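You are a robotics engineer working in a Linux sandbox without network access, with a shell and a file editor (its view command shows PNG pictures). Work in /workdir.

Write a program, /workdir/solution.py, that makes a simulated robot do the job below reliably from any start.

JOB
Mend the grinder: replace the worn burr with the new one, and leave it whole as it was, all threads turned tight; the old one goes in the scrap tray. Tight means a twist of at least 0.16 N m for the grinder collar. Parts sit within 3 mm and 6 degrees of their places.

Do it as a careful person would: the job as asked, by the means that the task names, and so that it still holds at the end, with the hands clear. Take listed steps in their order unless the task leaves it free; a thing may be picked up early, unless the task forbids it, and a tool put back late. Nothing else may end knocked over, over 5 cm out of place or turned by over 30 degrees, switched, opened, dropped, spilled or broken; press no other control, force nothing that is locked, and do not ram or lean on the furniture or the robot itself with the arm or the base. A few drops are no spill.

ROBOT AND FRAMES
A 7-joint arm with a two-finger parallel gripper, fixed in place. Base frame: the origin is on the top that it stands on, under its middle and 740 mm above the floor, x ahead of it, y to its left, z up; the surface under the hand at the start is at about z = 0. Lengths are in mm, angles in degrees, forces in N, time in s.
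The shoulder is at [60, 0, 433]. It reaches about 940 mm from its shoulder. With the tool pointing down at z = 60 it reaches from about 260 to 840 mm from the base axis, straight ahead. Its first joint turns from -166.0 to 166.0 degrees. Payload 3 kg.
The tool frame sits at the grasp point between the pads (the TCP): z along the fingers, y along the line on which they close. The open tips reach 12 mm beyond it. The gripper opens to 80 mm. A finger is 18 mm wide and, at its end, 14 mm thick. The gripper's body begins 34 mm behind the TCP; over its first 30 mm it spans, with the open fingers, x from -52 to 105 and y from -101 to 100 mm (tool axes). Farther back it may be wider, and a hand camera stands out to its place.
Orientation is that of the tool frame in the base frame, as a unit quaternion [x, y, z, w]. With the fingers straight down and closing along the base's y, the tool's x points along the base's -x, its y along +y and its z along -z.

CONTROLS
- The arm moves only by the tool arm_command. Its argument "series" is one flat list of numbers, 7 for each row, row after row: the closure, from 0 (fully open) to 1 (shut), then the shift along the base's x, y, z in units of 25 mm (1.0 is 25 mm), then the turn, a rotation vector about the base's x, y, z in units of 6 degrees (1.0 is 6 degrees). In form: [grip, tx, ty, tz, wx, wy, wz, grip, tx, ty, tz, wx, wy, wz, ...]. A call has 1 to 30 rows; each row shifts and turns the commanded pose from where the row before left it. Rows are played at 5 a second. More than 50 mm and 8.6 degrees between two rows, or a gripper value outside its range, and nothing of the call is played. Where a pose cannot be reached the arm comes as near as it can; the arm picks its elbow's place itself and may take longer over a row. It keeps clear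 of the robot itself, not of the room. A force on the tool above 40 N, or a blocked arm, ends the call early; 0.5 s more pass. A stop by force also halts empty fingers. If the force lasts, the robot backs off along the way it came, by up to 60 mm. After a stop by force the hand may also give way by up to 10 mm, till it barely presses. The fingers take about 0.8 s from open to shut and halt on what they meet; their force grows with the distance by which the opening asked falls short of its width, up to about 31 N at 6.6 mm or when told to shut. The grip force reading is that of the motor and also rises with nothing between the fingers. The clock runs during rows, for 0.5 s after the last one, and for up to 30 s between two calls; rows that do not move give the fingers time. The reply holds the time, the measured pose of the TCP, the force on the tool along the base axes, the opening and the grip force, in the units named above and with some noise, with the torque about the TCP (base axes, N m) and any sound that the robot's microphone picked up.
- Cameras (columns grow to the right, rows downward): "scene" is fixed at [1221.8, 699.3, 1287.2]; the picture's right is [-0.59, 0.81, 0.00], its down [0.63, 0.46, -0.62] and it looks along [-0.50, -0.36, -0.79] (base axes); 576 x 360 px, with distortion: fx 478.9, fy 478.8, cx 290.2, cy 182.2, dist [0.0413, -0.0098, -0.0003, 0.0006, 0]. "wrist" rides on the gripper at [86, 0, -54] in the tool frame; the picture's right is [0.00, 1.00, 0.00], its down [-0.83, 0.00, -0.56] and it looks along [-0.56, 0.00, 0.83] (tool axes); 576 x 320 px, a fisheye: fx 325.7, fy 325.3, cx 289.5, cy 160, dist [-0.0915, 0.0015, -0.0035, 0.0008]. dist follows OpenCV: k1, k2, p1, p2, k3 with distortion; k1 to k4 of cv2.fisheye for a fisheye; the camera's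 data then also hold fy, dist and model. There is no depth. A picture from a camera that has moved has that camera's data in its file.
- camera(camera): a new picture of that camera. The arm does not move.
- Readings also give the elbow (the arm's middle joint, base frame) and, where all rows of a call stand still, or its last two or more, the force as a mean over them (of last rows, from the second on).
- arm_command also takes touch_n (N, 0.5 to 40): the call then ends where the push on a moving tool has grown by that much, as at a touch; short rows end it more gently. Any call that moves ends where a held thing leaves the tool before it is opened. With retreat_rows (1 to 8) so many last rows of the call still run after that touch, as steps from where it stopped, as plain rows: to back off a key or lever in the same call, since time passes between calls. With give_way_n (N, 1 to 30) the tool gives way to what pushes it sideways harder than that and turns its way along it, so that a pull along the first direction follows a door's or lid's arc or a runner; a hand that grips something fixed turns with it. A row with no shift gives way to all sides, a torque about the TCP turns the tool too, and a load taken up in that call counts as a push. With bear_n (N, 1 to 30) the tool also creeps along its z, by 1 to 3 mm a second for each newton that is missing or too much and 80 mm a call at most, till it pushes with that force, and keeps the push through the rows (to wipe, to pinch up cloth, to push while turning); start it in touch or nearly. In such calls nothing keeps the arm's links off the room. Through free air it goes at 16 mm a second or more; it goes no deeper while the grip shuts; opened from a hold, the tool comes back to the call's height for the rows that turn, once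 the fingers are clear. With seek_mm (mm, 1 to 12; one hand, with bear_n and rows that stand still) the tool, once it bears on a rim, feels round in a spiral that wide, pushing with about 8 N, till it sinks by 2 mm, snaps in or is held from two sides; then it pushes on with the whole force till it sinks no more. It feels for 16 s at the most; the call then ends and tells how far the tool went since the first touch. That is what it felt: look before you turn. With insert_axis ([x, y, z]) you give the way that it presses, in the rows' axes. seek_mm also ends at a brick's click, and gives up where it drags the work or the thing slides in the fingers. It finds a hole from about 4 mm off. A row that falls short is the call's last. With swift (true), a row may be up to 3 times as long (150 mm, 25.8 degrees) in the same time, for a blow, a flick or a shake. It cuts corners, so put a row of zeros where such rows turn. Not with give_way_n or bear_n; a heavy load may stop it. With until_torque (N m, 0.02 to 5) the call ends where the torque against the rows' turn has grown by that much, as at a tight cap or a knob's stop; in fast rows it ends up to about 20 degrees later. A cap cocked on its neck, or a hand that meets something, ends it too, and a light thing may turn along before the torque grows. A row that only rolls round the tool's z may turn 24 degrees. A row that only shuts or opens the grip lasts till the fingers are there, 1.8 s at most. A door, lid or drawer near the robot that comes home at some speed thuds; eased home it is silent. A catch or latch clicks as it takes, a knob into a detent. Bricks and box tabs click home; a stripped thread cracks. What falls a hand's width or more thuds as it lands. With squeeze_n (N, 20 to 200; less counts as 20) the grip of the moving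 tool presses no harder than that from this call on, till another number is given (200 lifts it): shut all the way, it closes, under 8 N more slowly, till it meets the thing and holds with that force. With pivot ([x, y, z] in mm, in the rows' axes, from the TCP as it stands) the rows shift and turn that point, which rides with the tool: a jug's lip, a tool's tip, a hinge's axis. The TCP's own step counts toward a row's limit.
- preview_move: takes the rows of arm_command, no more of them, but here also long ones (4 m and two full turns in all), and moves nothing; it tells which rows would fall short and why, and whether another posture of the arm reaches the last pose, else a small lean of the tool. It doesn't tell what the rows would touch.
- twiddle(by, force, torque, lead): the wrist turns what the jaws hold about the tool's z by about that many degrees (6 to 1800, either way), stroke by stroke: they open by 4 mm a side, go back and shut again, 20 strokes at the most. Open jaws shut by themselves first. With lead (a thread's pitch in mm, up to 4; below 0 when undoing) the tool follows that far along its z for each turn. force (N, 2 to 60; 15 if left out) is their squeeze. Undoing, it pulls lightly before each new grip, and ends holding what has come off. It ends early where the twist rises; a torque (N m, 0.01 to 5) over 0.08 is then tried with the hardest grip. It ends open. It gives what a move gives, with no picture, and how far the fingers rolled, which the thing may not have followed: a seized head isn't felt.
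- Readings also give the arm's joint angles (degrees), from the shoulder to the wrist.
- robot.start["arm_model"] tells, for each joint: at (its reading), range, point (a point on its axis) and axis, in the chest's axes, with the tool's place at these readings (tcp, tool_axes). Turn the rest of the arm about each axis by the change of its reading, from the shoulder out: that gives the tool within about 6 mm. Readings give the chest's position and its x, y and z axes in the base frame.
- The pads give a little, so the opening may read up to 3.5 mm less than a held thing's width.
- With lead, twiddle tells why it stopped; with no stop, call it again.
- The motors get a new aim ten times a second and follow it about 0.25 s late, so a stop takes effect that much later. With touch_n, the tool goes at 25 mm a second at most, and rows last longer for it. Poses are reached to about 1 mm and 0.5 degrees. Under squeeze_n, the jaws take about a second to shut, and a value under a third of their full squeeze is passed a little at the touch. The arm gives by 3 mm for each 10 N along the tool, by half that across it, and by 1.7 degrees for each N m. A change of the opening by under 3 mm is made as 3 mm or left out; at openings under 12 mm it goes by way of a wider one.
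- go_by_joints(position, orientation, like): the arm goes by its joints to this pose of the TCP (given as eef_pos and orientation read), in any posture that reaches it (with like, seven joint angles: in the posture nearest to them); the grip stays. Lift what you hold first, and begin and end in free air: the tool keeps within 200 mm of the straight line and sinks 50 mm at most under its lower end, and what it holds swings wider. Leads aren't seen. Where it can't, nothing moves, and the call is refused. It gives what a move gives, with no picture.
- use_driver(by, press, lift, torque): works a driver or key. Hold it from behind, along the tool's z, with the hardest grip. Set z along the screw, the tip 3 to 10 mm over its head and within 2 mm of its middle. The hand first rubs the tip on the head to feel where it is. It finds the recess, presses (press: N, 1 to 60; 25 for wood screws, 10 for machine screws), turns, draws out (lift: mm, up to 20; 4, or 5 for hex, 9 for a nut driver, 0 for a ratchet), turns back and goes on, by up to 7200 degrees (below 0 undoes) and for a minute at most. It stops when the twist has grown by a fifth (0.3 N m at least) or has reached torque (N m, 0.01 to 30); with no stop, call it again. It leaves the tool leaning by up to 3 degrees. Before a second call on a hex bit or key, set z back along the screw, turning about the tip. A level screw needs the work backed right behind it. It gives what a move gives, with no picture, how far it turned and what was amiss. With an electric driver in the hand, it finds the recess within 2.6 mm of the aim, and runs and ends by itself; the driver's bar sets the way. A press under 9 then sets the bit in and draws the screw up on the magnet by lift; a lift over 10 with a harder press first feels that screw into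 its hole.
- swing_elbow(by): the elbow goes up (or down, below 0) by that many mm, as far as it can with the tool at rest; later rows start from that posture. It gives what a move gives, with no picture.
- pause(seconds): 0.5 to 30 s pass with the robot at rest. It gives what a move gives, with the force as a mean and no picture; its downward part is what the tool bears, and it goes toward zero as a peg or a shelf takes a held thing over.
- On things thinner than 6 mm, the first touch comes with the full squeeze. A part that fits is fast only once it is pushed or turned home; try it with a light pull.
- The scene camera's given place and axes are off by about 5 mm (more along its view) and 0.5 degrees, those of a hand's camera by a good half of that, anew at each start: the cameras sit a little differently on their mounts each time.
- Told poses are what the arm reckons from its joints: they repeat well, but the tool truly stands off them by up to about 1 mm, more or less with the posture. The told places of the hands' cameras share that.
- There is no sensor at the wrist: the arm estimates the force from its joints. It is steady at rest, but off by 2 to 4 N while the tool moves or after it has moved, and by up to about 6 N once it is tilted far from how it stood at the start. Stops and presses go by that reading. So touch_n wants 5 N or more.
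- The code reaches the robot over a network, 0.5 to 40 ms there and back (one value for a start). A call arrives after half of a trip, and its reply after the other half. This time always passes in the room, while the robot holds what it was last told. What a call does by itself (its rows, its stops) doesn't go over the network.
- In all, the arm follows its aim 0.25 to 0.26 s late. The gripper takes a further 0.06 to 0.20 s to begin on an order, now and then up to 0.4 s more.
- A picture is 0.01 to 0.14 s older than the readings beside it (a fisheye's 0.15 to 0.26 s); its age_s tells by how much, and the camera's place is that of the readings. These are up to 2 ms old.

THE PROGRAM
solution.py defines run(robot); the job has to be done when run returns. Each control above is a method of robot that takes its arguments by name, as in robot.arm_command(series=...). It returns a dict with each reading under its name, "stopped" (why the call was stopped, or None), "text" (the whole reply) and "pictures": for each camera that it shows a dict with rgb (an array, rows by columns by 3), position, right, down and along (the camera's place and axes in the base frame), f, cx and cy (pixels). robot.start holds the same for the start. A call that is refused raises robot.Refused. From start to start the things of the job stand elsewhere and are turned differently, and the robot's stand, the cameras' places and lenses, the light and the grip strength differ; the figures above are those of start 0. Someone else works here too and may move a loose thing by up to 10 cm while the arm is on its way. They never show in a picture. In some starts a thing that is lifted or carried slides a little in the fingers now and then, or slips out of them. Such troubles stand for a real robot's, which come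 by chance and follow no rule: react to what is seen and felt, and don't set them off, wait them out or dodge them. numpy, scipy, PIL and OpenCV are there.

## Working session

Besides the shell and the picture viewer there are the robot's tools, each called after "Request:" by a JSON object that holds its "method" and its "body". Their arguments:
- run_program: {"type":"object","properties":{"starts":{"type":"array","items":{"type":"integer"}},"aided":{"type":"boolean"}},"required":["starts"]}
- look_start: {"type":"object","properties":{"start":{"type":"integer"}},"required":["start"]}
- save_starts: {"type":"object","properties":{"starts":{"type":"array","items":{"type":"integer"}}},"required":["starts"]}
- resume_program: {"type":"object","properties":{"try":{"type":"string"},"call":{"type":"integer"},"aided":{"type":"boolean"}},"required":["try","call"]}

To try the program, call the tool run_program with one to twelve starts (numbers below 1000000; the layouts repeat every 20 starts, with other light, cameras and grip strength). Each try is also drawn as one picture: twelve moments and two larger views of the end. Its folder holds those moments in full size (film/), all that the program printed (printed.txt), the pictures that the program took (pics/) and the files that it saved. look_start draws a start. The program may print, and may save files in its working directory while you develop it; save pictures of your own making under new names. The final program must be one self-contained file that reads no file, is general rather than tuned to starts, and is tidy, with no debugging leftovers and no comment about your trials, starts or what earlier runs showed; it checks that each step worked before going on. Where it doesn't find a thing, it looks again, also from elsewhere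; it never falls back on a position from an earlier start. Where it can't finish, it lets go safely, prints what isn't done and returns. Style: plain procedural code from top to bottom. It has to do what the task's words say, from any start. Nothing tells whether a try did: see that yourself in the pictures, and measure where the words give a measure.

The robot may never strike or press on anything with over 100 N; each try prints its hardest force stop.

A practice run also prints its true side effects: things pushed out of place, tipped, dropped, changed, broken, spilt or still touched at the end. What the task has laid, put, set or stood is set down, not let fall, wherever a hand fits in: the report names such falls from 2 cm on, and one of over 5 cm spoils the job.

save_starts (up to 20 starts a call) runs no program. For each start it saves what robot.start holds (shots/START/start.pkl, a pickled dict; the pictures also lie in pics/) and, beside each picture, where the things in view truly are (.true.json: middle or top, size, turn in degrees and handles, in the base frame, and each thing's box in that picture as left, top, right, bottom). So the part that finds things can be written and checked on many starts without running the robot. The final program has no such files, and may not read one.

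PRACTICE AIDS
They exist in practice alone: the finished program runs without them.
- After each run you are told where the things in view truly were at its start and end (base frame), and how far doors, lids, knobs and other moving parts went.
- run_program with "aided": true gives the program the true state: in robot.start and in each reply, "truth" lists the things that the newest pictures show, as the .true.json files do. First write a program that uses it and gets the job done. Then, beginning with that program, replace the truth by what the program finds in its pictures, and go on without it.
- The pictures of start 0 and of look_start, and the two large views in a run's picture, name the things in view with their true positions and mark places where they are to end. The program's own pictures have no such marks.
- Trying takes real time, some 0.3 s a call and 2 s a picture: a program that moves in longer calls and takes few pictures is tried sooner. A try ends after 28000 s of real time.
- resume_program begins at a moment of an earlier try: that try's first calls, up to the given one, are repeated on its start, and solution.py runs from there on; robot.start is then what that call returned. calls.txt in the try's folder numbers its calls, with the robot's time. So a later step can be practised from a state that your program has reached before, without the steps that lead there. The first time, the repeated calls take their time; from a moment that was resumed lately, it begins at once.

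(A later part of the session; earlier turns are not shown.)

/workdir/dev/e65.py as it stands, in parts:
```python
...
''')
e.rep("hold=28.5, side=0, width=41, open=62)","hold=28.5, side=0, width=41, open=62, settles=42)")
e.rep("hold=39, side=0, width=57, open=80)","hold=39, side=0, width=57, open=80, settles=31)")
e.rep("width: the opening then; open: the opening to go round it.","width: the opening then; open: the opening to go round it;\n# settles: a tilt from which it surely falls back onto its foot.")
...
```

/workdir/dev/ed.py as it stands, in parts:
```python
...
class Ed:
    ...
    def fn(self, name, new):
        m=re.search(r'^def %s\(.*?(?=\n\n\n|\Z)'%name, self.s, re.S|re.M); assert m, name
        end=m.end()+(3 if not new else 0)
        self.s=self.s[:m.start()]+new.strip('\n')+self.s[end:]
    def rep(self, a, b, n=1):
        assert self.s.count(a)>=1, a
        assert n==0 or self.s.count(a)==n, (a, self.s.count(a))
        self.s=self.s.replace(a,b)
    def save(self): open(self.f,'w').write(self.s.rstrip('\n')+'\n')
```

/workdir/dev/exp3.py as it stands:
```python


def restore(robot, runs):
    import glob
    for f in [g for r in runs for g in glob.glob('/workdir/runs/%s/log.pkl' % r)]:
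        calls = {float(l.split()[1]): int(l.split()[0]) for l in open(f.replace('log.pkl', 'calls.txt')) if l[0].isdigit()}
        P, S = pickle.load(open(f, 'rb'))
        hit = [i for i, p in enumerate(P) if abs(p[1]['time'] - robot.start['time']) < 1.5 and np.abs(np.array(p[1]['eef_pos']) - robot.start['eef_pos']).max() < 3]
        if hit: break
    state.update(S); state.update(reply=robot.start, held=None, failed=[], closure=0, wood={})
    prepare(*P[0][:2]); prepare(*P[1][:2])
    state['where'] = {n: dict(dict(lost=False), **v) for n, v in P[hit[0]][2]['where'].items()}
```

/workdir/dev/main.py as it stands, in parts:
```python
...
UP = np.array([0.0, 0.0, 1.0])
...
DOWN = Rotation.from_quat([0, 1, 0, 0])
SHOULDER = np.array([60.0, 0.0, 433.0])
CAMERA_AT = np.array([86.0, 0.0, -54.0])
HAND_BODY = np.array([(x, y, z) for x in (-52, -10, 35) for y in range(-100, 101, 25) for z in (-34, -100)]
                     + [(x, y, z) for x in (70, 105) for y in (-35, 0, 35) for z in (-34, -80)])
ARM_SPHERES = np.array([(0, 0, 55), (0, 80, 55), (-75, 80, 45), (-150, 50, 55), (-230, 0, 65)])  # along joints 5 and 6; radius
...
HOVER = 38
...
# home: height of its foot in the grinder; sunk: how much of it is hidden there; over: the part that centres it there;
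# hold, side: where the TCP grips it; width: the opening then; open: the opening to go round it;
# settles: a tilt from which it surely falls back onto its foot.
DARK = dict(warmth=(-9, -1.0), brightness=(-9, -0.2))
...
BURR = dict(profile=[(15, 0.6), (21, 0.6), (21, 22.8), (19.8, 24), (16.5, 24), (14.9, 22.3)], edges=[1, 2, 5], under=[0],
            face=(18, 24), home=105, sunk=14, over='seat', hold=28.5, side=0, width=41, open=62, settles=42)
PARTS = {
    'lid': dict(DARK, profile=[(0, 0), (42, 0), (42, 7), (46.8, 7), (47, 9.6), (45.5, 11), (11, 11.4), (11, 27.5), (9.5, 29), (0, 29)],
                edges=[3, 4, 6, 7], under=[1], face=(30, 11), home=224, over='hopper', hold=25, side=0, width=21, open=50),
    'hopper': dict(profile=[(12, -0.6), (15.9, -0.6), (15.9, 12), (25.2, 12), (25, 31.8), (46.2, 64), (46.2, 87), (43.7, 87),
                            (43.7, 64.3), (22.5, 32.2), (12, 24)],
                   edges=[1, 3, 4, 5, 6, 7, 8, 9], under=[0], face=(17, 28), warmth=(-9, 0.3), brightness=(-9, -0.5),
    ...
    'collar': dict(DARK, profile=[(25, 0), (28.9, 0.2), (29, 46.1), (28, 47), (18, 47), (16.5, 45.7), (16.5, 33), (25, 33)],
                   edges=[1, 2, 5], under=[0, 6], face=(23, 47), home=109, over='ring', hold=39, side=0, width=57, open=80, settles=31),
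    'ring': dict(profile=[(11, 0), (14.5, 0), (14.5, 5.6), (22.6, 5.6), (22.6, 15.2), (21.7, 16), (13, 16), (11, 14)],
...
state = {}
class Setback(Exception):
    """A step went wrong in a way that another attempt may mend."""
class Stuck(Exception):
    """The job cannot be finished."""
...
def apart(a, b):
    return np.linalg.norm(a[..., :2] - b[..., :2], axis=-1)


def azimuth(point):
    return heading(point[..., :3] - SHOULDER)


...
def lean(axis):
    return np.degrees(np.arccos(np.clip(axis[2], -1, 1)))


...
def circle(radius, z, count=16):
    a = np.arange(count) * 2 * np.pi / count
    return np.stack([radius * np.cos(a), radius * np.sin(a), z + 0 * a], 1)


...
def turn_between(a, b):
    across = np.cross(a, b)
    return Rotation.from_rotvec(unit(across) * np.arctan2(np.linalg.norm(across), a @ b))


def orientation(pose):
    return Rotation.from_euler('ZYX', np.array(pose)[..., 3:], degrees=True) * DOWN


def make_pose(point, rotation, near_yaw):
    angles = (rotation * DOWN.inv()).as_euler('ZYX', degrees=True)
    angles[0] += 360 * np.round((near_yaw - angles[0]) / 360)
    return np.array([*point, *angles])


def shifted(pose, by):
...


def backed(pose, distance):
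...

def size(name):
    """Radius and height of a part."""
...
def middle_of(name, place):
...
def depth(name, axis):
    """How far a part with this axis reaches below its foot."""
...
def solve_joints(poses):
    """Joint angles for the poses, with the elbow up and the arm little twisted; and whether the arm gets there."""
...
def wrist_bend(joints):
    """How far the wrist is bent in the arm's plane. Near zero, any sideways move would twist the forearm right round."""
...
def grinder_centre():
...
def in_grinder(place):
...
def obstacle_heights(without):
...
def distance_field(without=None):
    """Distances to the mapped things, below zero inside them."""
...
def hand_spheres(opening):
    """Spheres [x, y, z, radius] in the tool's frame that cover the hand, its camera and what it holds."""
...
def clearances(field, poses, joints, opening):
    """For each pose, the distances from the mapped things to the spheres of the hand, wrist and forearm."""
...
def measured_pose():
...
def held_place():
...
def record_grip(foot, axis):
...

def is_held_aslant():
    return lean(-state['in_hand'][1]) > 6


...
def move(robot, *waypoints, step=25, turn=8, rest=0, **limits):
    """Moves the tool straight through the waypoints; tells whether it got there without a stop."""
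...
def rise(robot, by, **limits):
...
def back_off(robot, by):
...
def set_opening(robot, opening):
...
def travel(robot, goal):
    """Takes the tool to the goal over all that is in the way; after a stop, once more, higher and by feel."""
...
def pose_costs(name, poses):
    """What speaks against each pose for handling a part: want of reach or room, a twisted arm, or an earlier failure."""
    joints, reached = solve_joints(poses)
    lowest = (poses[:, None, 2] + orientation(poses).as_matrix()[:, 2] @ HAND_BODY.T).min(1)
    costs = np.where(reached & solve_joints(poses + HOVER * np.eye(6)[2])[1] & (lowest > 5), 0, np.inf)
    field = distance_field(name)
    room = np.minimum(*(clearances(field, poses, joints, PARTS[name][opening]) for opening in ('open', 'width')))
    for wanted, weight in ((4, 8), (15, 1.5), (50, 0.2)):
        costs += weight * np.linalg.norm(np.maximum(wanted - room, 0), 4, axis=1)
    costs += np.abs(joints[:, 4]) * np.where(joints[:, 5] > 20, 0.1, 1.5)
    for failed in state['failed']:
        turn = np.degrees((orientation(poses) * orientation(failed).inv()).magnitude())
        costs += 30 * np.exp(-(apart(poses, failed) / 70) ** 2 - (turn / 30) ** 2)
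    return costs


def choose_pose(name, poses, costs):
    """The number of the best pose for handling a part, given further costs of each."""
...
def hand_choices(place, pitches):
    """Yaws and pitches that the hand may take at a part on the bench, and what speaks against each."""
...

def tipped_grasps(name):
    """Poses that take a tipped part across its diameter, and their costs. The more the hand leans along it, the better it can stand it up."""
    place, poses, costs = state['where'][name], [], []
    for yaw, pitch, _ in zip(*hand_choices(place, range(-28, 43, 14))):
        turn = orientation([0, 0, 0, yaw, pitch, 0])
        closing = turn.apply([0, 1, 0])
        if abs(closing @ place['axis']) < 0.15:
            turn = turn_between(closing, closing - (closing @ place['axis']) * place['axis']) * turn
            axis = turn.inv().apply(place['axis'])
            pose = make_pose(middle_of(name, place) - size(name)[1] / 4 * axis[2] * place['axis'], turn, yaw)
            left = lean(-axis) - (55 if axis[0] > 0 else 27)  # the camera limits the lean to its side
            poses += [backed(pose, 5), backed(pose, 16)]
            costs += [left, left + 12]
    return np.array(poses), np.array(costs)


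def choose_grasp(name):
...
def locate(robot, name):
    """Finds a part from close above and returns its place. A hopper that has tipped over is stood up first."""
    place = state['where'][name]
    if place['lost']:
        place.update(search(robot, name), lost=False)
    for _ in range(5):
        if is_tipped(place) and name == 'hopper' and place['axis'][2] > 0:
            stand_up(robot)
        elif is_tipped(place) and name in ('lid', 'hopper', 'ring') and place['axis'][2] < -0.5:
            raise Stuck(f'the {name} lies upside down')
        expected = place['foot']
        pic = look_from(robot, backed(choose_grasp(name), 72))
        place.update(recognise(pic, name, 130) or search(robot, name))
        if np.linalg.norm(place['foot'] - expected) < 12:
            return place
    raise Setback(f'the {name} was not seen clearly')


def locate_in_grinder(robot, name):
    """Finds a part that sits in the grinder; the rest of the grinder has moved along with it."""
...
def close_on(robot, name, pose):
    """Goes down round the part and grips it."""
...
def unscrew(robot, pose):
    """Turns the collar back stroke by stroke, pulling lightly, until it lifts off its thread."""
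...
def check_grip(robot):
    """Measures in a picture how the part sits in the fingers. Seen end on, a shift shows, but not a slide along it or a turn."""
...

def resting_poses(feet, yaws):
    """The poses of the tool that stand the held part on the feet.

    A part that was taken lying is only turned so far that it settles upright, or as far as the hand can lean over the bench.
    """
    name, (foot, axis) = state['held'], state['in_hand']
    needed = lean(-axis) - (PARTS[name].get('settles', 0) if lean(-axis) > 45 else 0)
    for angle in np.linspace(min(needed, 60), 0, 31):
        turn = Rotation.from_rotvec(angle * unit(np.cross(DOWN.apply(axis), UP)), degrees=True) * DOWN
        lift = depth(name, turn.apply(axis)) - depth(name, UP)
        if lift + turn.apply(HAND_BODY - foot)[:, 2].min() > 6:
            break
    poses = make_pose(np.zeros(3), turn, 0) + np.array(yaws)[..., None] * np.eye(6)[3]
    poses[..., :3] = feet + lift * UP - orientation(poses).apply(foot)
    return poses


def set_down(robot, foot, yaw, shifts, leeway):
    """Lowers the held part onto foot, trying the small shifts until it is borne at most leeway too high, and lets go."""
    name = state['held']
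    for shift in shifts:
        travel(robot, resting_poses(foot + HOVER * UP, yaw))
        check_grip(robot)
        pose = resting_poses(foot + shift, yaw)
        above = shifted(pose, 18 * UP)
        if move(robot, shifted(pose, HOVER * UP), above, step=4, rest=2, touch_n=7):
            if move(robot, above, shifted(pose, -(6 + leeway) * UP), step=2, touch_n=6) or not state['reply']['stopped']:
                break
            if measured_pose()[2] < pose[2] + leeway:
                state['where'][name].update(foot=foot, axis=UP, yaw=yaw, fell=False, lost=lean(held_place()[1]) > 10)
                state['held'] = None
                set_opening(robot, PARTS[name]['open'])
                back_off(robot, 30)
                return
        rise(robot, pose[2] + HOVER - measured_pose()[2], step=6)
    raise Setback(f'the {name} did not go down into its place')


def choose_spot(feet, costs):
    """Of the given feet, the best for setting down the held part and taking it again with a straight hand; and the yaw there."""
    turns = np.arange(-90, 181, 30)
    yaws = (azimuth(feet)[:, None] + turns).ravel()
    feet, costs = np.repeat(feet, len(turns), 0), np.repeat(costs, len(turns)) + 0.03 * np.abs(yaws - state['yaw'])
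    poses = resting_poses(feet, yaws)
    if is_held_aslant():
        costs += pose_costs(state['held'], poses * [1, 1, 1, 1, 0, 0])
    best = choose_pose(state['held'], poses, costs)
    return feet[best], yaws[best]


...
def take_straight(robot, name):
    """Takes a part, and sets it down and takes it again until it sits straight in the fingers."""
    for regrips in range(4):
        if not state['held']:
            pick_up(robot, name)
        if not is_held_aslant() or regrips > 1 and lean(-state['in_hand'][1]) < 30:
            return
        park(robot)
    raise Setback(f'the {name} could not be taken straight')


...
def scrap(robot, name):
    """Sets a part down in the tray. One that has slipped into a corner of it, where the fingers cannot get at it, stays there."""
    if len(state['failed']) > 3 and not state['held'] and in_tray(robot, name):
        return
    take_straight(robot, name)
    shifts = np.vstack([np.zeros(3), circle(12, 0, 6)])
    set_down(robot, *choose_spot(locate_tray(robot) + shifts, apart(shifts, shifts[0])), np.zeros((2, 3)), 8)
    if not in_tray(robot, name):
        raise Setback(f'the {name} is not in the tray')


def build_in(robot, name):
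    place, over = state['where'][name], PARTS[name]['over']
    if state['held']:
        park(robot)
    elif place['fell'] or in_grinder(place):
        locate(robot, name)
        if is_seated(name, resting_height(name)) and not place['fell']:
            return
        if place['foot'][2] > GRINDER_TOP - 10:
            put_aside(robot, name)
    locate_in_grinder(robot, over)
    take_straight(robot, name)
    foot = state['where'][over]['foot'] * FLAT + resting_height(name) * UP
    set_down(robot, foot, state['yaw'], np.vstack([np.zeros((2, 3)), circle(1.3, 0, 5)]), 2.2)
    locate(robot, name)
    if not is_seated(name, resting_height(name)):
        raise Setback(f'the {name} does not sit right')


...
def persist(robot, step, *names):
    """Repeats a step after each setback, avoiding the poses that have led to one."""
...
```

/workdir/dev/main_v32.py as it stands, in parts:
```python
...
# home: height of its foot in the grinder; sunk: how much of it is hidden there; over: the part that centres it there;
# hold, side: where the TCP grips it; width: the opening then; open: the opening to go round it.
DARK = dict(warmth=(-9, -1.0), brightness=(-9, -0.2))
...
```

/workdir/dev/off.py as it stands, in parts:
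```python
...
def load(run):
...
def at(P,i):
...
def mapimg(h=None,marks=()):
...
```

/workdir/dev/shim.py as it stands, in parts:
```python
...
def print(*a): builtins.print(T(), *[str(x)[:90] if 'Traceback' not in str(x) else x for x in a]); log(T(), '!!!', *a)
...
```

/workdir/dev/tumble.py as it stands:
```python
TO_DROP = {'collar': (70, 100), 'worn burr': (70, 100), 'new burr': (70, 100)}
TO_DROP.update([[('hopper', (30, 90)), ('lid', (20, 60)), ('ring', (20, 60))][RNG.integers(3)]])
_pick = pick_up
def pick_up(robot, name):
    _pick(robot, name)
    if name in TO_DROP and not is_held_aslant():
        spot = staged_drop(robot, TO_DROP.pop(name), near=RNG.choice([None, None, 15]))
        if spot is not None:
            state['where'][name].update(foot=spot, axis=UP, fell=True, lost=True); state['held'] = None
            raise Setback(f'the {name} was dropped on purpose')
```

```bash
cd /workdir/dev; cat ed.py; cat > e40.py <<'E'
from ed import *
e = Ed()
e.rep("""# hold, side: where the TCP grips it; width: the opening then; open: the opening to go round it;
# settles: a tilt from which it surely falls back onto its foot.""", """# hold, side: where the TCP grips it; width: the opening then; open: the opening to go round it.""")
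e.rep(", open=62, settles=42)", ", open=62)")
e.rep(", open=80, settles=31)", ", open=80)")
e.fn('is_held_aslant', '''def held_tilt():
    """The pitch that the hand would need to hold its part upright."""
    axis = state['in_hand'][1]
    return np.degrees(np.arctan2(axis[0], -axis[2]))
''')
e.fn('tipped_grasps', '''def across_grasp(name, place, yaw, pitch):
    """The pose that takes a tipped part across its diameter, towards the end that is nearer to the hand."""
    turn, axis = orientation([0, 0, 0, yaw, pitch, 0]), place['axis']
    closing, fingers = turn.apply(np.eye(3)[1:])
    point = middle_of(name, place) - size(name)[1] / 4 * (fingers @ axis) * axis - 5 * fingers
    return make_pose(np.maximum(point, [-np.inf, -np.inf, 17]), turn_between(closing, closing - (closing @ axis) * axis) * turn, yaw)


def tipped_grasps(name):
    """Poses that take a tipped part, deep or with the fingertips only, and their costs."""
    place, poses, costs = state['where'][name], [], []
    for yaw, pitch, cost in zip(*hand_choices(place, (0, 14, -14, 28, -28, 42))):
        if abs(orientation([0, 0, 0, yaw, 0, 0]).apply([0, 1, 0]) @ place['axis']) < 0.15:
            pose = across_grasp(name, place, yaw, pitch)
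            poses += [pose, backed(pose, min(11, pose[2] - 17))]
            costs += [cost, cost + 12]
    return np.array(poses), np.array(costs)
''')
e.rep("name in ('lid', 'hopper', 'ring') and", "name in ('lid', 'hopper') and")
e.fn('pick_up', '''def take(robot, name, pose):
    """Grips a part in this pose and lifts it clear."""
    place = state['where'][name]
    close_on(robot, name, pose)
    record_grip(place['foot'], place['axis'])
    if name == 'collar' and state['screwed']:
        unscrew(robot, pose)
    state['in_hand'][:, 1] = -PARTS[name]['side'], 0
    state['held'] = name
    for force in (12, 25):
        if rise(robot, 22, step=4, touch_n=force):
            rise(robot, HOVER - 22, step=8)
            return
    state['held'] = None
    set_opening(robot, PARTS[name]['open'])
    raise Setback(f'the {name} did not come free')


def pick_up(robot, name):
    place = state['where'][name]
    if in_grinder(place) and not place['fell']:
        locate_in_grinder(robot, name)
    else:
        locate(robot, name)
    take(robot, name, choose_grasp(name))
''')
e.fn('resting_poses', '''def resting_poses(feet, yaws, tilt=0):
    """The poses of the tool that stand the held part on the feet, upright or with a tilt towards the camera."""
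    name, (foot, axis) = state['held'], state['in_hand']
    tilted = Rotation.from_euler('Y', -tilt, degrees=True).apply(UP)
    turn = turn_between(DOWN.apply(axis), tilted) * DOWN
    poses = make_pose(np.zeros(3), turn, 0) + np.array(yaws)[..., None] * np.eye(6)[3]
    poses[..., :3] = feet + (depth(name, tilted) - depth(name, UP)) * UP - orientation(poses).apply(foot)
    return poses
''')
e.fn('set_down', '''def set_down(robot, foot, yaw, tilt=0, shifts=(0, 0), leeway=8):
    """Lowers the held part onto foot, trying the small shifts until it is borne at most leeway too high, and lets go."""
    name, place = state['held'], state['where'][state['held']]
    for shift in shifts:
        travel(robot, resting_poses(foot + HOVER * UP, yaw, tilt))
        check_grip(robot)
        pose = resting_poses(foot + shift, yaw, tilt)
        above = shifted(pose, 18 * UP)
        if move(robot, shifted(pose, HOVER * UP), above, step=4, rest=2, touch_n=7):
            if move(robot, above, shifted(pose, -(6 + leeway) * UP), step=2, touch_n=6) or not state['reply']['stopped']:
                break
            if measured_pose()[2] < pose[2] + leeway:
                place['foot'], place['axis'] = held_place() if tilt else (foot, UP)
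                place.update(yaw=yaw, fell=False, lost=tilt != 0)
                state['held'] = None
                set_opening(robot, PARTS[name]['open'])
                back_off(robot, 30)
                return
        rise(robot, pose[2] + HOVER - measured_pose()[2], step=6)
    raise Setback(f'the {name} did not go down into its place')
''')
e.fn('choose_spot', '''def choose_spot(feet, costs, tilt=0, pitches=()):
    """Of the given feet, the best for setting down the held part and coming back with the hand at these pitches; and the yaw there."""
    turns = np.arange(-90, 181, 30)
    yaws = (azimuth(feet)[:, None] + turns).ravel()
    feet, costs = np.repeat(feet, len(turns), 0), np.repeat(costs, len(turns)) + 0.03 * np.abs(yaws - state['yaw'])
    poses = resting_poses(feet, yaws, tilt)
    for pitch in pitches:
        costs += pose_costs(state['held'], poses * [1, 1, 0, 1, 0, 0] + [0, 0, 35, 0, pitch, 0])
    best = choose_pose(state['held'], poses, costs)
    return feet[best], yaws[best]
''')
e.fn('park', '''def bare_spots(name):
    """Spots on the bench where a part is out of the way of the other things, and what speaks against each."""
    grid, tray = state['grid'], state['tray']['middle']
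    radius, height = size(name)
    bare = 10 * ndimage.distance_transform_edt((obstacle_heights(name) == 0) & (apart(grid, tray) > 70))
    distance, reach = apart(grid, grinder_centre()), apart(grid, SHOULDER)
    fit = (bare > radius + 15) & (state['inland'] > radius + 45) & (distance > radius + 110) & (distance < 350) & (reach > 330) & (reach < 740)
    fit[::2] = fit[:, ::2] = False
    if not fit.any():
        raise Stuck(f'there is no room to put the {name} down')
    feet = grid[fit]
    costs = 0.03 * distance[fit] + 0.2 * np.maximum(radius + 80 - state['inland'][fit], 0) + 0.1 * np.maximum(420 - reach[fit], 0)
    for other in (tray, *(place['foot'] for other, place in state['where'].items() if other != name)):
        costs += 0.2 * np.maximum((200 if height > 60 else 130) - apart(feet, other), 0)
    if abs(held_tilt()) > 6:
        costs += 0.5 * np.maximum(130 - bare[fit], 0)
    return feet, costs


def turn_over(robot, name, tilt):
    """Lays the held part on its side or top, and turns it from there onto its foot, a quarter at a time.

    For each quarter the hand takes it leaning one way and sets it down leaning the other. The last bit it settles by itself.
    """
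    place, strokes = state['where'][name], [(-33, 33) if tilt > 0 else (33, -33)]
    if abs(tilt) == 180:
        strokes = [(-33, 55), (-33, 33)]
    foot, yaw = choose_spot(*bare_spots(name), tilt, strokes[0])
    set_down(robot, foot, yaw, tilt)
    for first, last in strokes:
        take(robot, name, across_grasp(name, place, yaw, first))
        set_down(robot, foot, yaw, held_tilt() - last)


def park(robot):
    """Stands the held part on a bare spot. The hand can lean some 20 degrees further with its camera up than with it down."""
    name, tilt = state['held'], 90 * round((held_tilt() - 10) / 90)
    if tilt:
        turn_over(robot, name, tilt)
    else:
        set_down(robot, *choose_spot(*bare_spots(name), 0, [0] if abs(held_tilt()) > 6 else []))
''')
e.rep("if not is_held_aslant() or regrips > 1 and lean(-state['in_hand'][1]) < 30:", "if abs(held_tilt()) < (6 if regrips < 2 else 30):")
e.rep("apart(shifts, shifts[0])), np.zeros((2, 3)), 8)", "apart(shifts, shifts[0])))")
e.rep("set_down(robot, foot, state['yaw'], np.vstack([np.zeros((2, 3)), circle(1.3, 0, 5)]), 2.2)", "set_down(robot, foot, state['yaw'], shifts=(0, 0, *circle(1.3, 0, 5)), leeway=2.2)")
e.save()
E
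python3 e40.py; grep -n is_held_aslant *.py | grep -v main_ | cut -c1-100
cat > t72.py <<'E'
from off import *
import re
seen=set()
for d in sorted(glob.glob('../runs/03[89]_start*'),key=lambda d:int(d.split('start')[1])%20):
    s=int(d.split('start')[1])
    if s%20 in seen or s==129: continue
    seen.add(s%20); P=load(d.split('/')[-1])
    print('%2d'%(s%20),end='')
    for name,which,tilt,pitches in (('collar',0,90,(-33,33)),('collar',-1,90,(-33,33)),('ring',0,180,(-33,55))):
        i=[i for i,p in enumerate(P) if p[2]['held']==name][which]; at(P,i); state['failed']=[]
        H=size(name)[1]; state['in_hand']=np.array([[-H/2,0,5.],[1,0,0]]) if tilt==90 else np.array([[0,0,1.],[0,0,1]])
        try:
            foot,yaw=choose_spot(*bare_spots(name),tilt,pitches)
            poses=resting_poses(foot,yaw,tilt)*[1,1,0,1,0,0]+[[0,0,35,0,p,0] for p in np.linspace(*pitches,5)]
            j,ok=solve_joints(poses); c=clearances(distance_field(name),poses,j,80).min(1)
            print(' | r%3.0f y%4.0f room %3.0f %3.0f bend %3.0f %3.0f j5 %3.0f'%(apart(foot,SHOULDER),yaw-azimuth(foot),c[0],c[-1],wrist_bend(j)[0],wrist_bend(j)[-1],np.abs(j[:,4]).max()),end='')
        except Exception as e: print(' ',e,end='')
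    print(flush=True)
E
time OMP_NUM_THREADS=1 python3 t72.py
```

```text
import re
class Ed:
    def __init__(self, f='main.py'): self.f=f; self.s=open(f).read()
    def fn(self, name, new):
        m=re.search(r'^def %s\(.*?(?=\n\n\n|\Z)'%name, self.s, re.S|re.M); assert m, name
        end=m.end()+(3 if not new else 0)
        self.s=self.s[:m.start()]+new.strip('\n')+self.s[end:]
    def rep(self, a, b, n=1):
        assert self.s.count(a)>=1, a
        assert n==0 or self.s.count(a)==n, (a, self.s.count(a))
        self.s=self.s.replace(a,b)
    def save(self): open(self.f,'w').write(self.s.rstrip('\n')+'\n')
collect.py:7:        if is_held_aslant(): park(robot); pick_up(robot, name)
e27.py:34:""","""    if is_held_aslant():
e27.py:40:e.rep("        if lean(-state['in_hand'][1]) > 6:\n","        if is_held_aslant():\n")
e27.py:41:e.rep('''def lose_part():''','''def is_held_aslant():
e40.py:7:e.fn('is_held_aslant', '''def held_tilt():
e40.py:140:e.rep("if not is_held_aslant() or regrips > 1 and lean(-state['in_hand'][1]) < 30:", "if 
e62.py:140:        if not is_held_aslant() or regrips > 1 and lean(-state['in_hand'][1]) < 30:
e62.py:178:        if is_held_aslant():
tumble.py:6:    if name in TO_DROP and not is_held_aslant():
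 0 | r721 y -90 room  25  11 bend  50  46 j5  16 | r666 y -60 room  13  43 bend  13  60 j5  13 | r684 y -90 room   9   3 bend  42  54 j5  24
 1 | r537 y 150 room   2 -30 bend  62 -24 j5  13 | r339 y  60 room  19 -11 bend -19  19 j5  12 | r650 y 150 room  -1 -64 bend  79 -22 j5  21
 2 | r351 y  60 room  11  -5 bend -18  21 j5  12 | r351 y  60 room  31  -5 bend -18  21 j5  12 | r573 y  60 room  -5  -3 bend   2  71 j5  19
 3 | r707 y -90 room  34   9 bend  47  44 j5  16 | r707 y -90 room  48  23 bend  47  44 j5  16 | r456 y  60 room -18  -2 bend -10  58 j5  20
 4 | r523 y 150 room  15 -22 bend  60 -26 j5  14 | r523 y 150 room  15 -22 bend  60 -26 j5  14 | r587 y -30 room -25  -6 bend -20 104 j5  11
 5 | r594 y 150 room  -5 -15 bend  72 -17 j5   9 | r594 y 150 room  -5 -15 bend  72 -17 j5   9 | r564 y  60 room  -8  -2 bend   1  70 j5  19
 6 | r636 y  60 room  -5  -9 bend  10  55 j5  14 | r636 y  60 room  -5  -9 bend  10  55 j5  14 | r568 y  60 room  -7  -6 bend   2  71 j5  19
 7 | r552 y 120 room   1 -40 bend  49  -1 j5  14 | r552 y 120 room   1 -40 bend  49  -1 j5  14 | r567 y  60 room  -7  -6 bend   2  71 j5  19
 8 | r724 y -90 room  10  11 bend  51  47 j5  16 | r724 y -90 room  10  11 bend  51  47 j5  16 | r578 y  60 room  -6   4 bend   3  72 j5  19
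10 | r707 y -90 room  15   5 bend  47  44 j5  16 | r707 y -90 room  15   5 bend  47  44 j5  16 | r564 y  60 room  -3   1 bend   1  70 j5  19
11 | r732 y -90 room  39  23 bend  53  49 j5  16 | r629 y  60 room  17  25 bend   9  53 j5  14 | r697 y -90 room  26   8 bend  44  56 j5  24
12 | r729 y  90 room   1   4 bend  52  48 j5  16 | r729 y  90 room   1   4 bend  52  48 j5  16 | r724 y -90 room -20  -0 bend  49  62 j5  24
13 | r626 y -30 room  -6   9 bend -17  69 j5   9 | r626 y -30 room  -6   9 bend -17  69 j5   9 | r568 y  60 room   6  -6 bend   2  71 j5  19
14 | r716 y -90 room  48  20 bend  49  46 j5  16 | r716 y -90 room  48  20 bend  49  46 j5  16 | r582 y  60 room   3   1 bend   3  73 j5  19
15 | r731 y -90 room  13  13 bend  52  49 j5  16 | r731 y -90 room  13  13 bend  52  49 j5  16 | r710 y -90 room   5 -14 bend  46  59 j5  24
16 | r712 y  60 room   9   9 bend  20  71 j5  13 | r520 y 150 room   9   5 bend  60 -26 j5  14 | r567 y -30 room   5  13 bend -22  97 j5  12
17 | r669 y  60 room   3   9 bend  14  60 j5  13 | r707 y -90 room  43  32 bend  47  44 j5  16 | r664 y  90 room  -7   3 bend  39  51 j5  24
18 | r737 y  90 room   4   7 bend  54  50 j5  16 | r737 y  90 room   4   7 bend  54  50 j5  16 | r606 y  60 room  -6 -27 bend   6  77 j5  19
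19 | r659 y  90 room   5  14 bend  40  36 j5  16 | r721 y  90 room   2  24 bend  50  47 j5  16 | r565 y  60 room  -8  -4 bend   1  70 j5  19
real	1m19.657s
user	1m16.390s
sys	0m1.687s
```

```bash
cd /workdir/dev; sed -i 's/not is_held_aslant()/abs(held_tilt()) < 6/' tumble.py; cat > t73.py <<'E'
from off import *
ims=[]
for run in ('039_start141','038_start127','038_start128','039_start142'):
    P=load(run); name='collar'
    i=[i for i,p in enumerate(P) if p[2]['held']==name][0]; pic,x=at(P,i); state['failed']=[]
    state['in_hand']=np.array([[-23,0,5.],[1,0,0]])
    feet,c=bare_spots(name)
    foot,yaw=choose_spot(feet,c,90,(-33,33))
    poses=resting_poses(foot,yaw,90)*[1,1,0,1,0,0]+[[0,0,35,0,p,0] for p in (-33,33)]
    j,ok=solve_joints(poses); cl=clearances(distance_field(name),poses,j,80); n=len(hand_spheres(80))
    print(run,[(int(k),n,round(c_[k])) for c_ in cl for k in [c_.argmin()]])
    ims.append(mapimg(obstacle_heights(name),[(f,5,(0,150,0)) for f in feet]+[(foot,20,(255,0,255))]))
    ims.append(cv2.resize(P[[k for k,p in enumerate(P) if p[0]['model']!='fisheye'][0]][0]['rgb'][:,:,::-1],(387*3//2,387)))
cv2.imwrite('/workdir/pics/m1.png',cv2.resize(np.vstack([np.hstack(ims[:4]),np.hstack(ims[4:])]),None,fx=.8,fy=.8,interpolation=cv2.INTER_AREA))
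E
OMP_NUM_THREADS=1 python3 t73.py
```

```text
039_start141 [(83, 136, 24), (17, 136, -15)]
038_start127 [(66, 136, 1), (137, 136, -40)]
038_start128 [(140, 136, 10), (9, 136, 11)]
039_start142 [(68, 136, 11), (70, 136, -5)]
```

View /workdir/pics/m1.png

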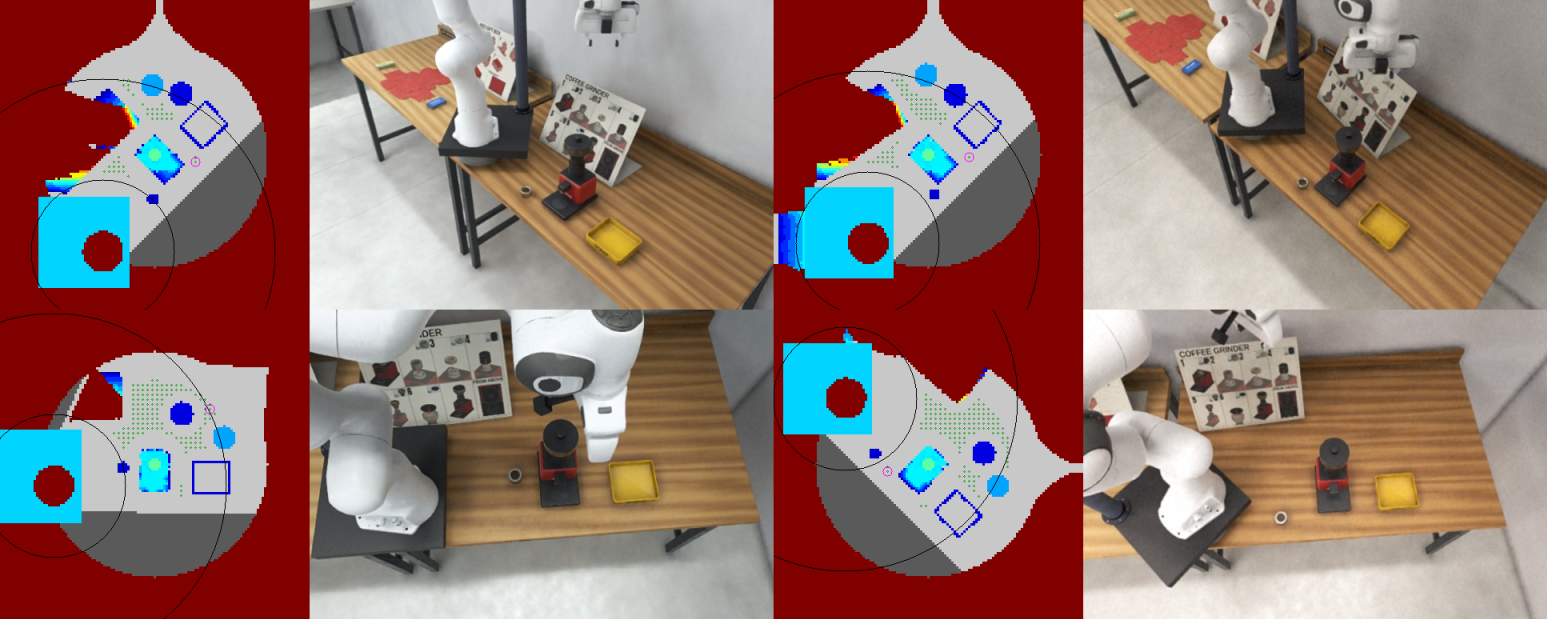

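```bash
cd /workdir/dev; cat > exp5.py <<'E'
def _run(robot):
    restore(robot, ['038_start129'])
    grid = state['grid']
    state['where']['ring'].update(foot=np.array([283.3, -215.8, 16.]), axis=-UP)
    bare = 10 * ndimage.distance_transform_edt(obstacle_heights(None) == 0)
    ok = (bare > 50) & (state['inland'] > 150) & (apart(grid, SHOULDER) > 380) & (apart(grid, SHOULDER) < 720); ok[::2] = ok[:, ::2] = False
    spots = grid[ok]; field = distance_field()
    for p, r in ((0, 35), (0, -35), (35, 28), (35, -28), (52, 20), (52, -20), (-30, 22), (-30, -22), (-25, 32), (-25, -32)):
        yaws = (azimuth(spots)[:, None] + np.arange(-90, 181, 15)).ravel(); S = np.repeat(spots, 19, 0)
        poses = np.column_stack([S[:, :2], 0 * yaws + 30, yaws, 0 * yaws + p, 0 * yaws + r])
        j, good = solve_joints(poses)
        score = np.where(good & (wrist_bend(j) > 25), clearances(field, poses, j, 20).min(1) - 0.3 * np.abs(j[:, 4]), -999)
        b = score.argmax()
        state['closure'] = 1 - 20 / 80
        pose = np.array([*S[b, :2], 110, yaws[b], p, r])
        travel(robot, pose); move(robot, pose - [0, 0, 35, 0, 0, 0], rest=3, step=5, touch_n=8)
        move(robot, pose - [0, 0, 110, 0, 0, 0], step=1.5, touch_n=5)
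        z = measured_pose(); print('d %s z %.1f box %.1f room %.0f' % (np.round(-100 * orientation(z).as_matrix()[2]), z[2], -(orientation(z).apply(HAND_BODY))[:, 2].min(), score[b]))
        rise(robot, 80)
E
cat main.py shim.py exp3.py exp5.py > ../solution.py
```

```text
(no output)
```

Request:
{"method": "resume_program", "body": {"try": "038_start129", "call": 205}}

```text
start 129: the program ran to its end; ended at 629 s after 77 calls; force stops 0; side effects: none; picture: runs/042_start129/film.png
truly, at the start (base frame, mm): new burr middle [724.0, -279.0, 12.0], turned 70.0 degrees; bean hopper middle [445.0, -219.0, 187.0], turned 135.0 degrees; hopper lid middle [445.0, -219.0, 239.0], turned 135.0 degrees; grinder collar middle [445.0, -219.0, 133.0], turned 135.0 degrees; scrap tray top [325.0, -14.0, 4.0], turned 135.0 degrees
truly, at the end (base frame, mm): 
[5 400s] d [  0. -56.  83.] z 23.9 box 28.3 room 8
[13 427s] d [-0. 57. 82.] z 24.0 box 28.8 room 15
[20 449s] d [-57. -39.  72.] z 23.1 box 43.8 room 12
[27 469s] d [-58.  37.  73.] z 25.8 box 42.6 room 5
[33 489s] d [-79. -21.  58.] z 20.2 box 41.5 room 6
[41 512s] d [-79.  21.  58.] z 18.9 box 42.1 room 10
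[49 539s] d [ 50. -32.  80.] z 21.8 box 36.3 room 14
[58 569s] d [50. 32. 80.] z 21.7 box 36.3 room 17
[67 598s] d [ 42. -48.  77.] z 24.5 box 36.7 room 12
[76 628s] d [42. 48. 77.] z 24.4 box 36.9 room 13
[77 629s] real 120 s, cpu 5
```

```bash
cd /workdir/dev; cat > e41.py <<'E'
from ed import *
e = Ed()
e.rep("""HAND_BODY = np.array([(x, y, z) for x in (-52, -10, 35) for y in range(-100, 101, 25) for z in (-34, -100)]
                     + [(x, y, z) for x in (70, 105) for y in (-35, 0, 35) for z in (-34, -80)])""",
"""HAND_BODY = np.array([(x, y, z) for x, z in ((-30, -37), (-4, -34), (24, -37), (-38, -100), (38, -100)) for y in range(-100, 101, 25)]
                     + [(x, y, z) for x, z in ((-52, -43), (-52, -100), (62, -40), (99, -50), (105, -80)) for y in (-35, 0, 35)])""")
e.fn('choose_spot', '''def choose_spot(feet, costs, tilt=0, pitch=0):
    """Of the given feet, the best for setting down the held part and taking it again with the hand at this pitch; and the yaw there."""
    turns = np.arange(-90, 181, 30)
    yaws = (azimuth(feet)[:, None] + turns).ravel()
    feet, costs = np.repeat(feet, len(turns), 0), np.repeat(costs, len(turns)) + 0.03 * np.abs(yaws - state['yaw'])
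    poses = resting_poses(feet, yaws, tilt)
    if abs(poses[0, 4] - pitch) > 6:
        costs += pose_costs(state['held'], poses * [1, 1, 1, 1, 0, 0] + [0, 0, 0, 0, pitch, 0])
    best = choose_pose(state['held'], poses, costs)
    return feet[best], yaws[best]
''')
e.fn('turn_over', '')
e.fn('park', '''def park(robot):
    """Stands the held part on a bare spot.

    A part that was taken tipped is first laid down and taken again with a leaning hand, which turns it in the fingers bit by bit,
    until leaning the other way tilts it so little that it settles on its foot.
    """
    name = state['held']
    for _ in range(4):
        if abs(held_tilt()) <= 62:
            tilt = held_tilt() - np.clip(held_tilt(), -36, 36)
            return set_down(robot, *choose_spot(*bare_spots(name), tilt), tilt)
        tilt = 90 * round((held_tilt() - 15) / 90)
        pitch = 0 if held_tilt() - tilt > 40 else 33 if tilt == -90 else -33
        foot, yaw = choose_spot(*bare_spots(name), tilt, pitch)
        set_down(robot, foot, yaw, tilt)
        take(robot, name, across_grasp(name, state['where'][name], yaw, pitch))
    raise Setback(f'the {name} could not be turned upright')
''')
e.save()
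E
python3 e41.py
cat > t72.py <<'E'
from off import *
import re
seen=set()
for d in sorted(glob.glob('../runs/03[89]_start*'),key=lambda d:int(d.split('start')[1])%20):
    s=int(d.split('start')[1])
    if s%20 in seen or s==129: continue
    seen.add(s%20); P=load(d.split('/')[-1])
    print('%2d'%(s%20),end='')
    for name,A,tilt,pitch in (('collar',90,90,-33),('collar',57,21,0),('ring',180,180,-33),('ring',147,90,0)):
        i=[i for i,p in enumerate(P) if p[2]['held']==name][0]; at(P,i); state['failed']=[]
        H=size(name)[1]; ax=np.array([np.sin(np.radians(A)),0,-np.cos(np.radians(A))])
        state['in_hand']=np.array([[0,0,5.]-H/4*ax[2]*(-ax)-H/2*ax,ax])
        try:
            foot,yaw=choose_spot(*bare_spots(name),tilt,pitch)
            p=resting_poses(foot,yaw,tilt)
            if pitch: p[4]=pitch
            poses=p[None]
            j,ok=solve_joints(poses); c=clearances(distance_field(name),poses,j,PARTS[name]['open']).min(1)
            print(' | r%3.0f y%4.0f z%2.0f room %3.0f bend %3.0f j5 %3.0f'%(apart(foot,SHOULDER),yaw-azimuth(foot),p[2],c[0],wrist_bend(j)[0],j[0,4]),end='')
        except Exception as e: print(' ',e,end='')
    print(flush=True)
E
time OMP_NUM_THREADS=1 python3 t72.py
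```

```text
 0 | r345 y -60 z34 room  10 bend -19 j5  12 | r335 y  60 z42 room  19 bend  25 j5 -10 | r345 y 180 z17 room   4 bend  38 j5  -0 | r702 y  90 z25 room   6 bend  59 j5 -25
 1 | r537 y  90 z34 room   8 bend  25 j5  12 | r641 y   0 z42 room  11 bend  89 j5   0 | r650 y  60 z17 room  -5 bend  11 j5   6 | r623 y -90 z25 room  -2 bend  48 j5  23
 2 | r666 y 120 z34 room  20 bend  67 j5  12 | r666 y -90 z42 room  25 bend  40 j5  17 | r545 y 150 z17 room   5 bend  59 j5   7 | r573 y  30 z25 room  -3 bend 103 j5 -10
 3 | r612 y 180 z34 room  14 bend  83 j5  -0 | r663 y  30 z42 room  39 bend  88 j5  -7 | r436 y -60 z17 room  -2 bend -13 j5   9 | r609 y  60 z25 room   3 bend  80 j5 -19
 4 | r523 y 150 z34 room  15 bend  60 j5   7 | r614 y -30 z42 room  15 bend  74 j5   8 | r605 y 150 z17 room  -6 bend  69 j5   7 | r614 y -60 z25 room  -6 bend  81 j5  19
 5 | r549 y  90 z34 room  16 bend  27 j5  13 | r604 y -30 z42 room  20 bend  73 j5   8 | r535 y 150 z17 room   9 bend  57 j5   7 | r564 y -90 z25 room   6 bend  42 j5  20
 6 | r589 y 150 z34 room   8 bend  71 j5   7 | r616 y -30 z42 room  20 bend  75 j5   8 | r540 y 150 z17 room   6 bend  58 j5   7 | r720 y -90 z25 room  -1 bend  63 j5  25
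 7 | r552 y  90 z34 room  17 bend  27 j5  13 | r626 y   0 z42 room  11 bend  85 j5   0 | r552 y 180 z17 room   6 bend  65 j5  -0 | r539 y -90 z25 room   7 bend  40 j5  18
 8 | r630 y 120 z34 room  16 bend  60 j5  13 | r645 y -90 z42 room  25 bend  37 j5  17 | r724 y -90 z17 room   8 bend  49 j5 -16 | r572 y  60 z25 room  -0 bend  73 j5 -19
10 | r609 y 120 z34 room  24 bend  57 j5  13 | r624 y -90 z42 room  34 bend  34 j5  17 | r707 y -90 z17 room   9 bend  46 j5 -15 | r545 y  60 z25 room   4 bend  70 j5 -19
11 | r715 y -90 z34 room  46 bend  49 j5 -16 | r697 y  60 z42 room  36 bend  74 j5 -14 | r732 y -90 z17 room  30 bend  51 j5 -16 | r715 y  90 z25 room  30 bend  62 j5 -25
12 | r560 y 150 z34 room   6 bend  66 j5   7 | r579 y -30 z42 room  21 bend  68 j5   8 | r532 y 180 z17 room  10 bend  62 j5  -0 | r724 y -90 z25 room  -5 bend  65 j5  25
13 | r589 y 150 z34 room   8 bend  71 j5   7 | r607 y -30 z42 room  20 bend  73 j5   8 | r540 y 150 z17 room   6 bend  58 j5   7 | r540 y -60 z25 room   8 bend  69 j5  19
14 | r716 y -90 z34 room  48 bend  49 j5 -16 | r664 y  60 z42 room  40 bend  65 j5 -14 | r422 y -60 z17 room   2 bend -14 j5  10 | r541 y  30 z25 room  -6 bend  93 j5 -10
15 | r595 y 120 z34 room  17 bend  54 j5  13 | r617 y -90 z42 room  41 bend  34 j5  16 | r739 y -90 z17 room   9 bend  53 j5 -16 | r572 y  30 z25 room  -3 bend 103 j5 -10
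16 | r739 y  60 z34 room  12 bend  24 j5  13 | r739 y  90 z42 room  23 bend  53 j5 -17 | r520 y 150 z17 room   2 bend  55 j5   8 | r544 y -30 z25 room   9 bend  94 j5  10
17 | r631 y 180 z34 room  14 bend  91 j5  -0 | r618 y  30 z42 room  28 bend  75 j5  -8 | r650 y 180 z17 room   5 bend  90 j5  -0 | r657 y  90 z25 room   6 bend  52 j5 -24
18 | r732 y  60 z34 room   9 bend  22 j5  13 | r732 y -90 z42 room  22 bend  51 j5  17 | r531 y 180 z17 room  10 bend  62 j5  -0 | r606 y -90 z25 room  -6 bend  46 j5  22
19 | r730 y  60 z34 room   9 bend  22 j5  12 | r730 y  90 z42 room  29 bend  51 j5 -17 | r537 y 150 z17 room   9 bend  58 j5   7 | r553 y   0 z25 room   5 bend 110 j5   0
real	1m10.836s
user	1m7.769s
sys	0m1.487s
```

```bash
cd /workdir/dev; cat > exp6.py <<'E'
def _run(robot):
    restore(robot, ['032_start90', '032_start110', '032_start97', '038_start129'])
    name = [n for n, p in state['where'].items() if p['fell']][0]
    state['where'][name]['lost'] = True; state['screwed'] = False
    persist(robot, put_aside, name)
    print('stands', name)
E
cat main.py shim.py exp3.py exp6.py > ../solution.py
```

```text
(no output)
```

Request:
{"method": "resume_program", "body": {"try": "038_start129", "call": 205, "aided": true}}

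```text
start 129: the program ran to its end; ended at 461 s after 38 calls; force stops 0; side effects: mill ring is still touched; picture: runs/043_start129/film.png
truly, at the start (base frame, mm): new burr middle [724.0, -279.0, 12.0], turned 70.0 degrees; bean hopper middle [445.0, -219.0, 187.0], turned 135.0 degrees; hopper lid middle [445.0, -219.0, 239.0], turned 135.0 degrees; grinder collar middle [445.0, -219.0, 133.0], turned 135.0 degrees; scrap tray top [325.0, -14.0, 4.0], turned 135.0 degrees
truly, at the end (base frame, mm): new burr middle [724.0, -279.0, 12.0], turned 70.0 degrees; pressure ring middle [295.0, -225.0, 346.0], turned -138.0 degrees; bean hopper middle [155.0, -388.0, 44.0], turned 106.0 degrees; hopper lid middle [616.0, -430.0, 15.0], turned 125.0 degrees; grinder collar middle [596.0, -291.0, 24.0], turned -127.0 degrees; worn burr middle [445.0, -219.0, 117.0], turned 135.0 degrees; scrap tray top [325.0, -14.0, 4.0], turned 135.0 degrees; grinder body middle [465.0, -200.0, 64.0], turned 135.0 degrees; scrap tray middle [325.0, -14.0, 14.0], turned 135.0 degrees
[28 440s] the place of the ring is out of reach; trying again
[29 442s] the place of the ring is out of reach; trying again
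[30 444s] the place of the ring is out of reach; trying again
[31 446s] the place of the ring is out of reach; trying again
[32 448s] the place of the ring is out of reach; trying again
[33 450s] the place of the ring is out of reach; trying again
[34 452s] the place of the ring is out of reach; trying again
[35 454s] the place of the ring is out of reach; trying again
[36 456s] the place of the ring is out of reach; trying again
[37 458s] the place of the ring is out of reach; trying again
[38 461s] Traceback (most recent call last):
  File "solution.py", line 1404, in run
    _run(Spy(robot))
    ~~~~^^^^^^^^^^^^
  File "solution.py", line 1427, in _run
    persist(robot, put_aside, name)
    ~~~~~~~^^^^^^^^^^^^^^^^^^^^^^^^
  File "solution.py", line 1300, in persist
    raise Stuck(reason)
<run_path>.Stuck: the place of the ring is out of reach

[38 461s] real 75 s, cpu 25
```

Request:
{"method": "resume_program", "body": {"try": "032_start90", "call": 135, "aided": true}}

```text
start 90: the program ran to its end; ended at 414 s after 74 calls; force stops 0; side effects: none; picture: runs/044_start90/film.png
truly, at the start (base frame, mm): new burr middle [279.0, -33.0, 12.0], turned -158.0 degrees; bean hopper middle [430.0, 90.0, 187.0], turned 0.0 degrees; hopper lid middle [430.0, 90.0, 239.0], turned 0.0 degrees; grinder collar middle [430.0, 90.0, 133.0], turned 0.0 degrees; scrap tray top [660.0, 30.0, 4.0], turned 0.0 degrees
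truly, at the end (base frame, mm): new burr middle [279.0, -33.0, 12.0], turned -158.0 degrees; pressure ring middle [430.0, 90.0, 132.0], turned 0.0 degrees; bean hopper middle [459.0, 401.0, 44.0], turned -102.0 degrees; hopper lid middle [600.0, 260.0, 15.0], turned -3.0 degrees; grinder collar middle [735.0, 225.0, 24.0], turned 103.0 degrees; worn burr middle [430.0, 90.0, 117.0], turned 0.0 degrees; scrap tray top [660.0, 30.0, 4.0], turned 0.0 degrees; scrap tray middle [660.0, 30.0, 14.0], turned 0.0 degrees; grinder body middle [430.0, 62.0, 64.0], turned 0.0 degrees
[74 414s] stands collar
[74 414s] real 176 s, cpu 46
```

```bash
cd /workdir/dev; grep -v straighten ../runs/044_start90/log.txt | cut -c1-200; sed -i 's/& (lowest > 5), 0, np.inf)/\& (lowest > 2), 0, np.inf)/' main.py; cat main.py shim.py exp3.py exp6.py > ../solution.py
```

```text
[17 264s] pic 3 search collar [624.6 144.3  29.6] lean [-55.5 -14.2] m 0.72 tilt 91 TRUE [602.0, 138.0] z[-11.0, 69.0] tilt 90
[22 296s] pic 4 see collar [624.2 144.1  30.3] lean [-55.5 -13.9] m 0.79 TRUE [602.0, 138.0] z[-11.0, 69.0] tilt 90
[26 303s] grip collar [601.8 138.5  45.4  14.1   0.    0. ] err [ 0.4 -0.2 -0.9  0.4 -0.   0.1] op 56.1 j [ 14.  45.   0. 118.  -1.  17.   0.]
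[31 310s] pic 5 held collar [-23.8   0.   16.3] [57.3  0. ] change [-1.1  0.   2.1] at [761.  199.7  64.6] TRUE [738.0, 193.0] z[25.0, 107.0] tilt 88
[33 316s]    down False [ 0.3 -0.  -0.4] F [0.3, -0.5, 1.5] [737.  193.4  31.2  15.9  -0.3  -0. ] [15. 62.  1. 81. -1. 37.  1.]
[40 339s] grip collar [728.9 191.   32.8  15.9 -33.   -0. ] err [ 0.2 -0.6  0.1  0.1  0.2 -0. ] op 56.7 j [ 16.  63.  -1. 100.  -2. -16.   2.]
[48 358s] pic 6 held collar [-25.5   0.1  21.3] [48.1  0. ] change [-0.5  0.1 -0. ] at [739.1 220.4  47.6] TRUE [745.0, 215.0] z[33.0, 106.0] tilt 21
[50 363s]    down False [0.6 0.6 0.3] F [1.5, -1.3, 1.0] [746.1 214.7  28.4 137.9  36.    0. ] [ 47.  70. -31.  86. -17.  21. -86.]
[70 394s] pic 10 search collar [735.3 224.7   0. ] lean [0. 0.] m 0.82 tilt 0 TRUE [735.0, 225.0] z[0.0, 47.0] tilt 0
[74 414s] pic 11 see collar [735.1 224.9   0. ] lean [0. 0.] m 0.84 TRUE [735.0, 225.0] z[0.0, 47.0] tilt 0
[74 414s] !!! stands collar
[74 414s] !!! real 176 s, cpu 46
```

Request:
{"method": "resume_program", "body": {"try": "038_start129", "call": 205, "aided": true}}

```text
start 129: the program ran to its end; ended at 1304 s after 424 calls; force stops 0; side effects: none; picture: runs/045_start129/film.png
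truly, at the start (base frame, mm): new burr middle [724.0, -279.0, 12.0], turned 70.0 degrees; bean hopper middle [445.0, -219.0, 187.0], turned 135.0 degrees; hopper lid middle [445.0, -219.0, 239.0], turned 135.0 degrees; grinder collar middle [445.0, -219.0, 133.0], turned 135.0 degrees; scrap tray top [325.0, -14.0, 4.0], turned 135.0 degrees
truly, at the end (base frame, mm): new burr middle [724.0, -279.0, 12.0], turned 70.0 degrees; pressure ring middle [497.0, -386.0, 8.0], turned 2.0 degrees; bean hopper middle [140.0, -395.0, 44.0], turned 105.0 degrees; hopper lid middle [616.0, -430.0, 15.0], turned 125.0 degrees; grinder collar middle [597.0, -291.0, 24.0], turned -127.0 degrees; worn burr middle [445.0, -219.0, 117.0], turned 135.0 degrees; scrap tray top [325.0, -14.0, 4.0], turned 135.0 degrees; grinder body middle [465.0, -200.0, 64.0], turned 135.0 degrees; leaflet middle [413.0, -596.0, 133.0], turned 141.0 degrees; scrap tray middle [325.0, -14.0, 14.0], turned 135.0 degrees
[45 475s] the ring slipped out of the fingers; trying again
[121 631s] the hand did not get through; trying again
[155 707s] the ring slipped out of the fingers; trying again
[200 804s] the hand did not get through; trying again
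[276 979s] the ring does not stand on the bench; trying again
[287 1000s] the ring slipped out of the fingers; trying again
[346 1128s] the fingers met something beside the ring; trying again
[424 1304s] stands ring
[424 1304s] real 787 s, cpu 189
```

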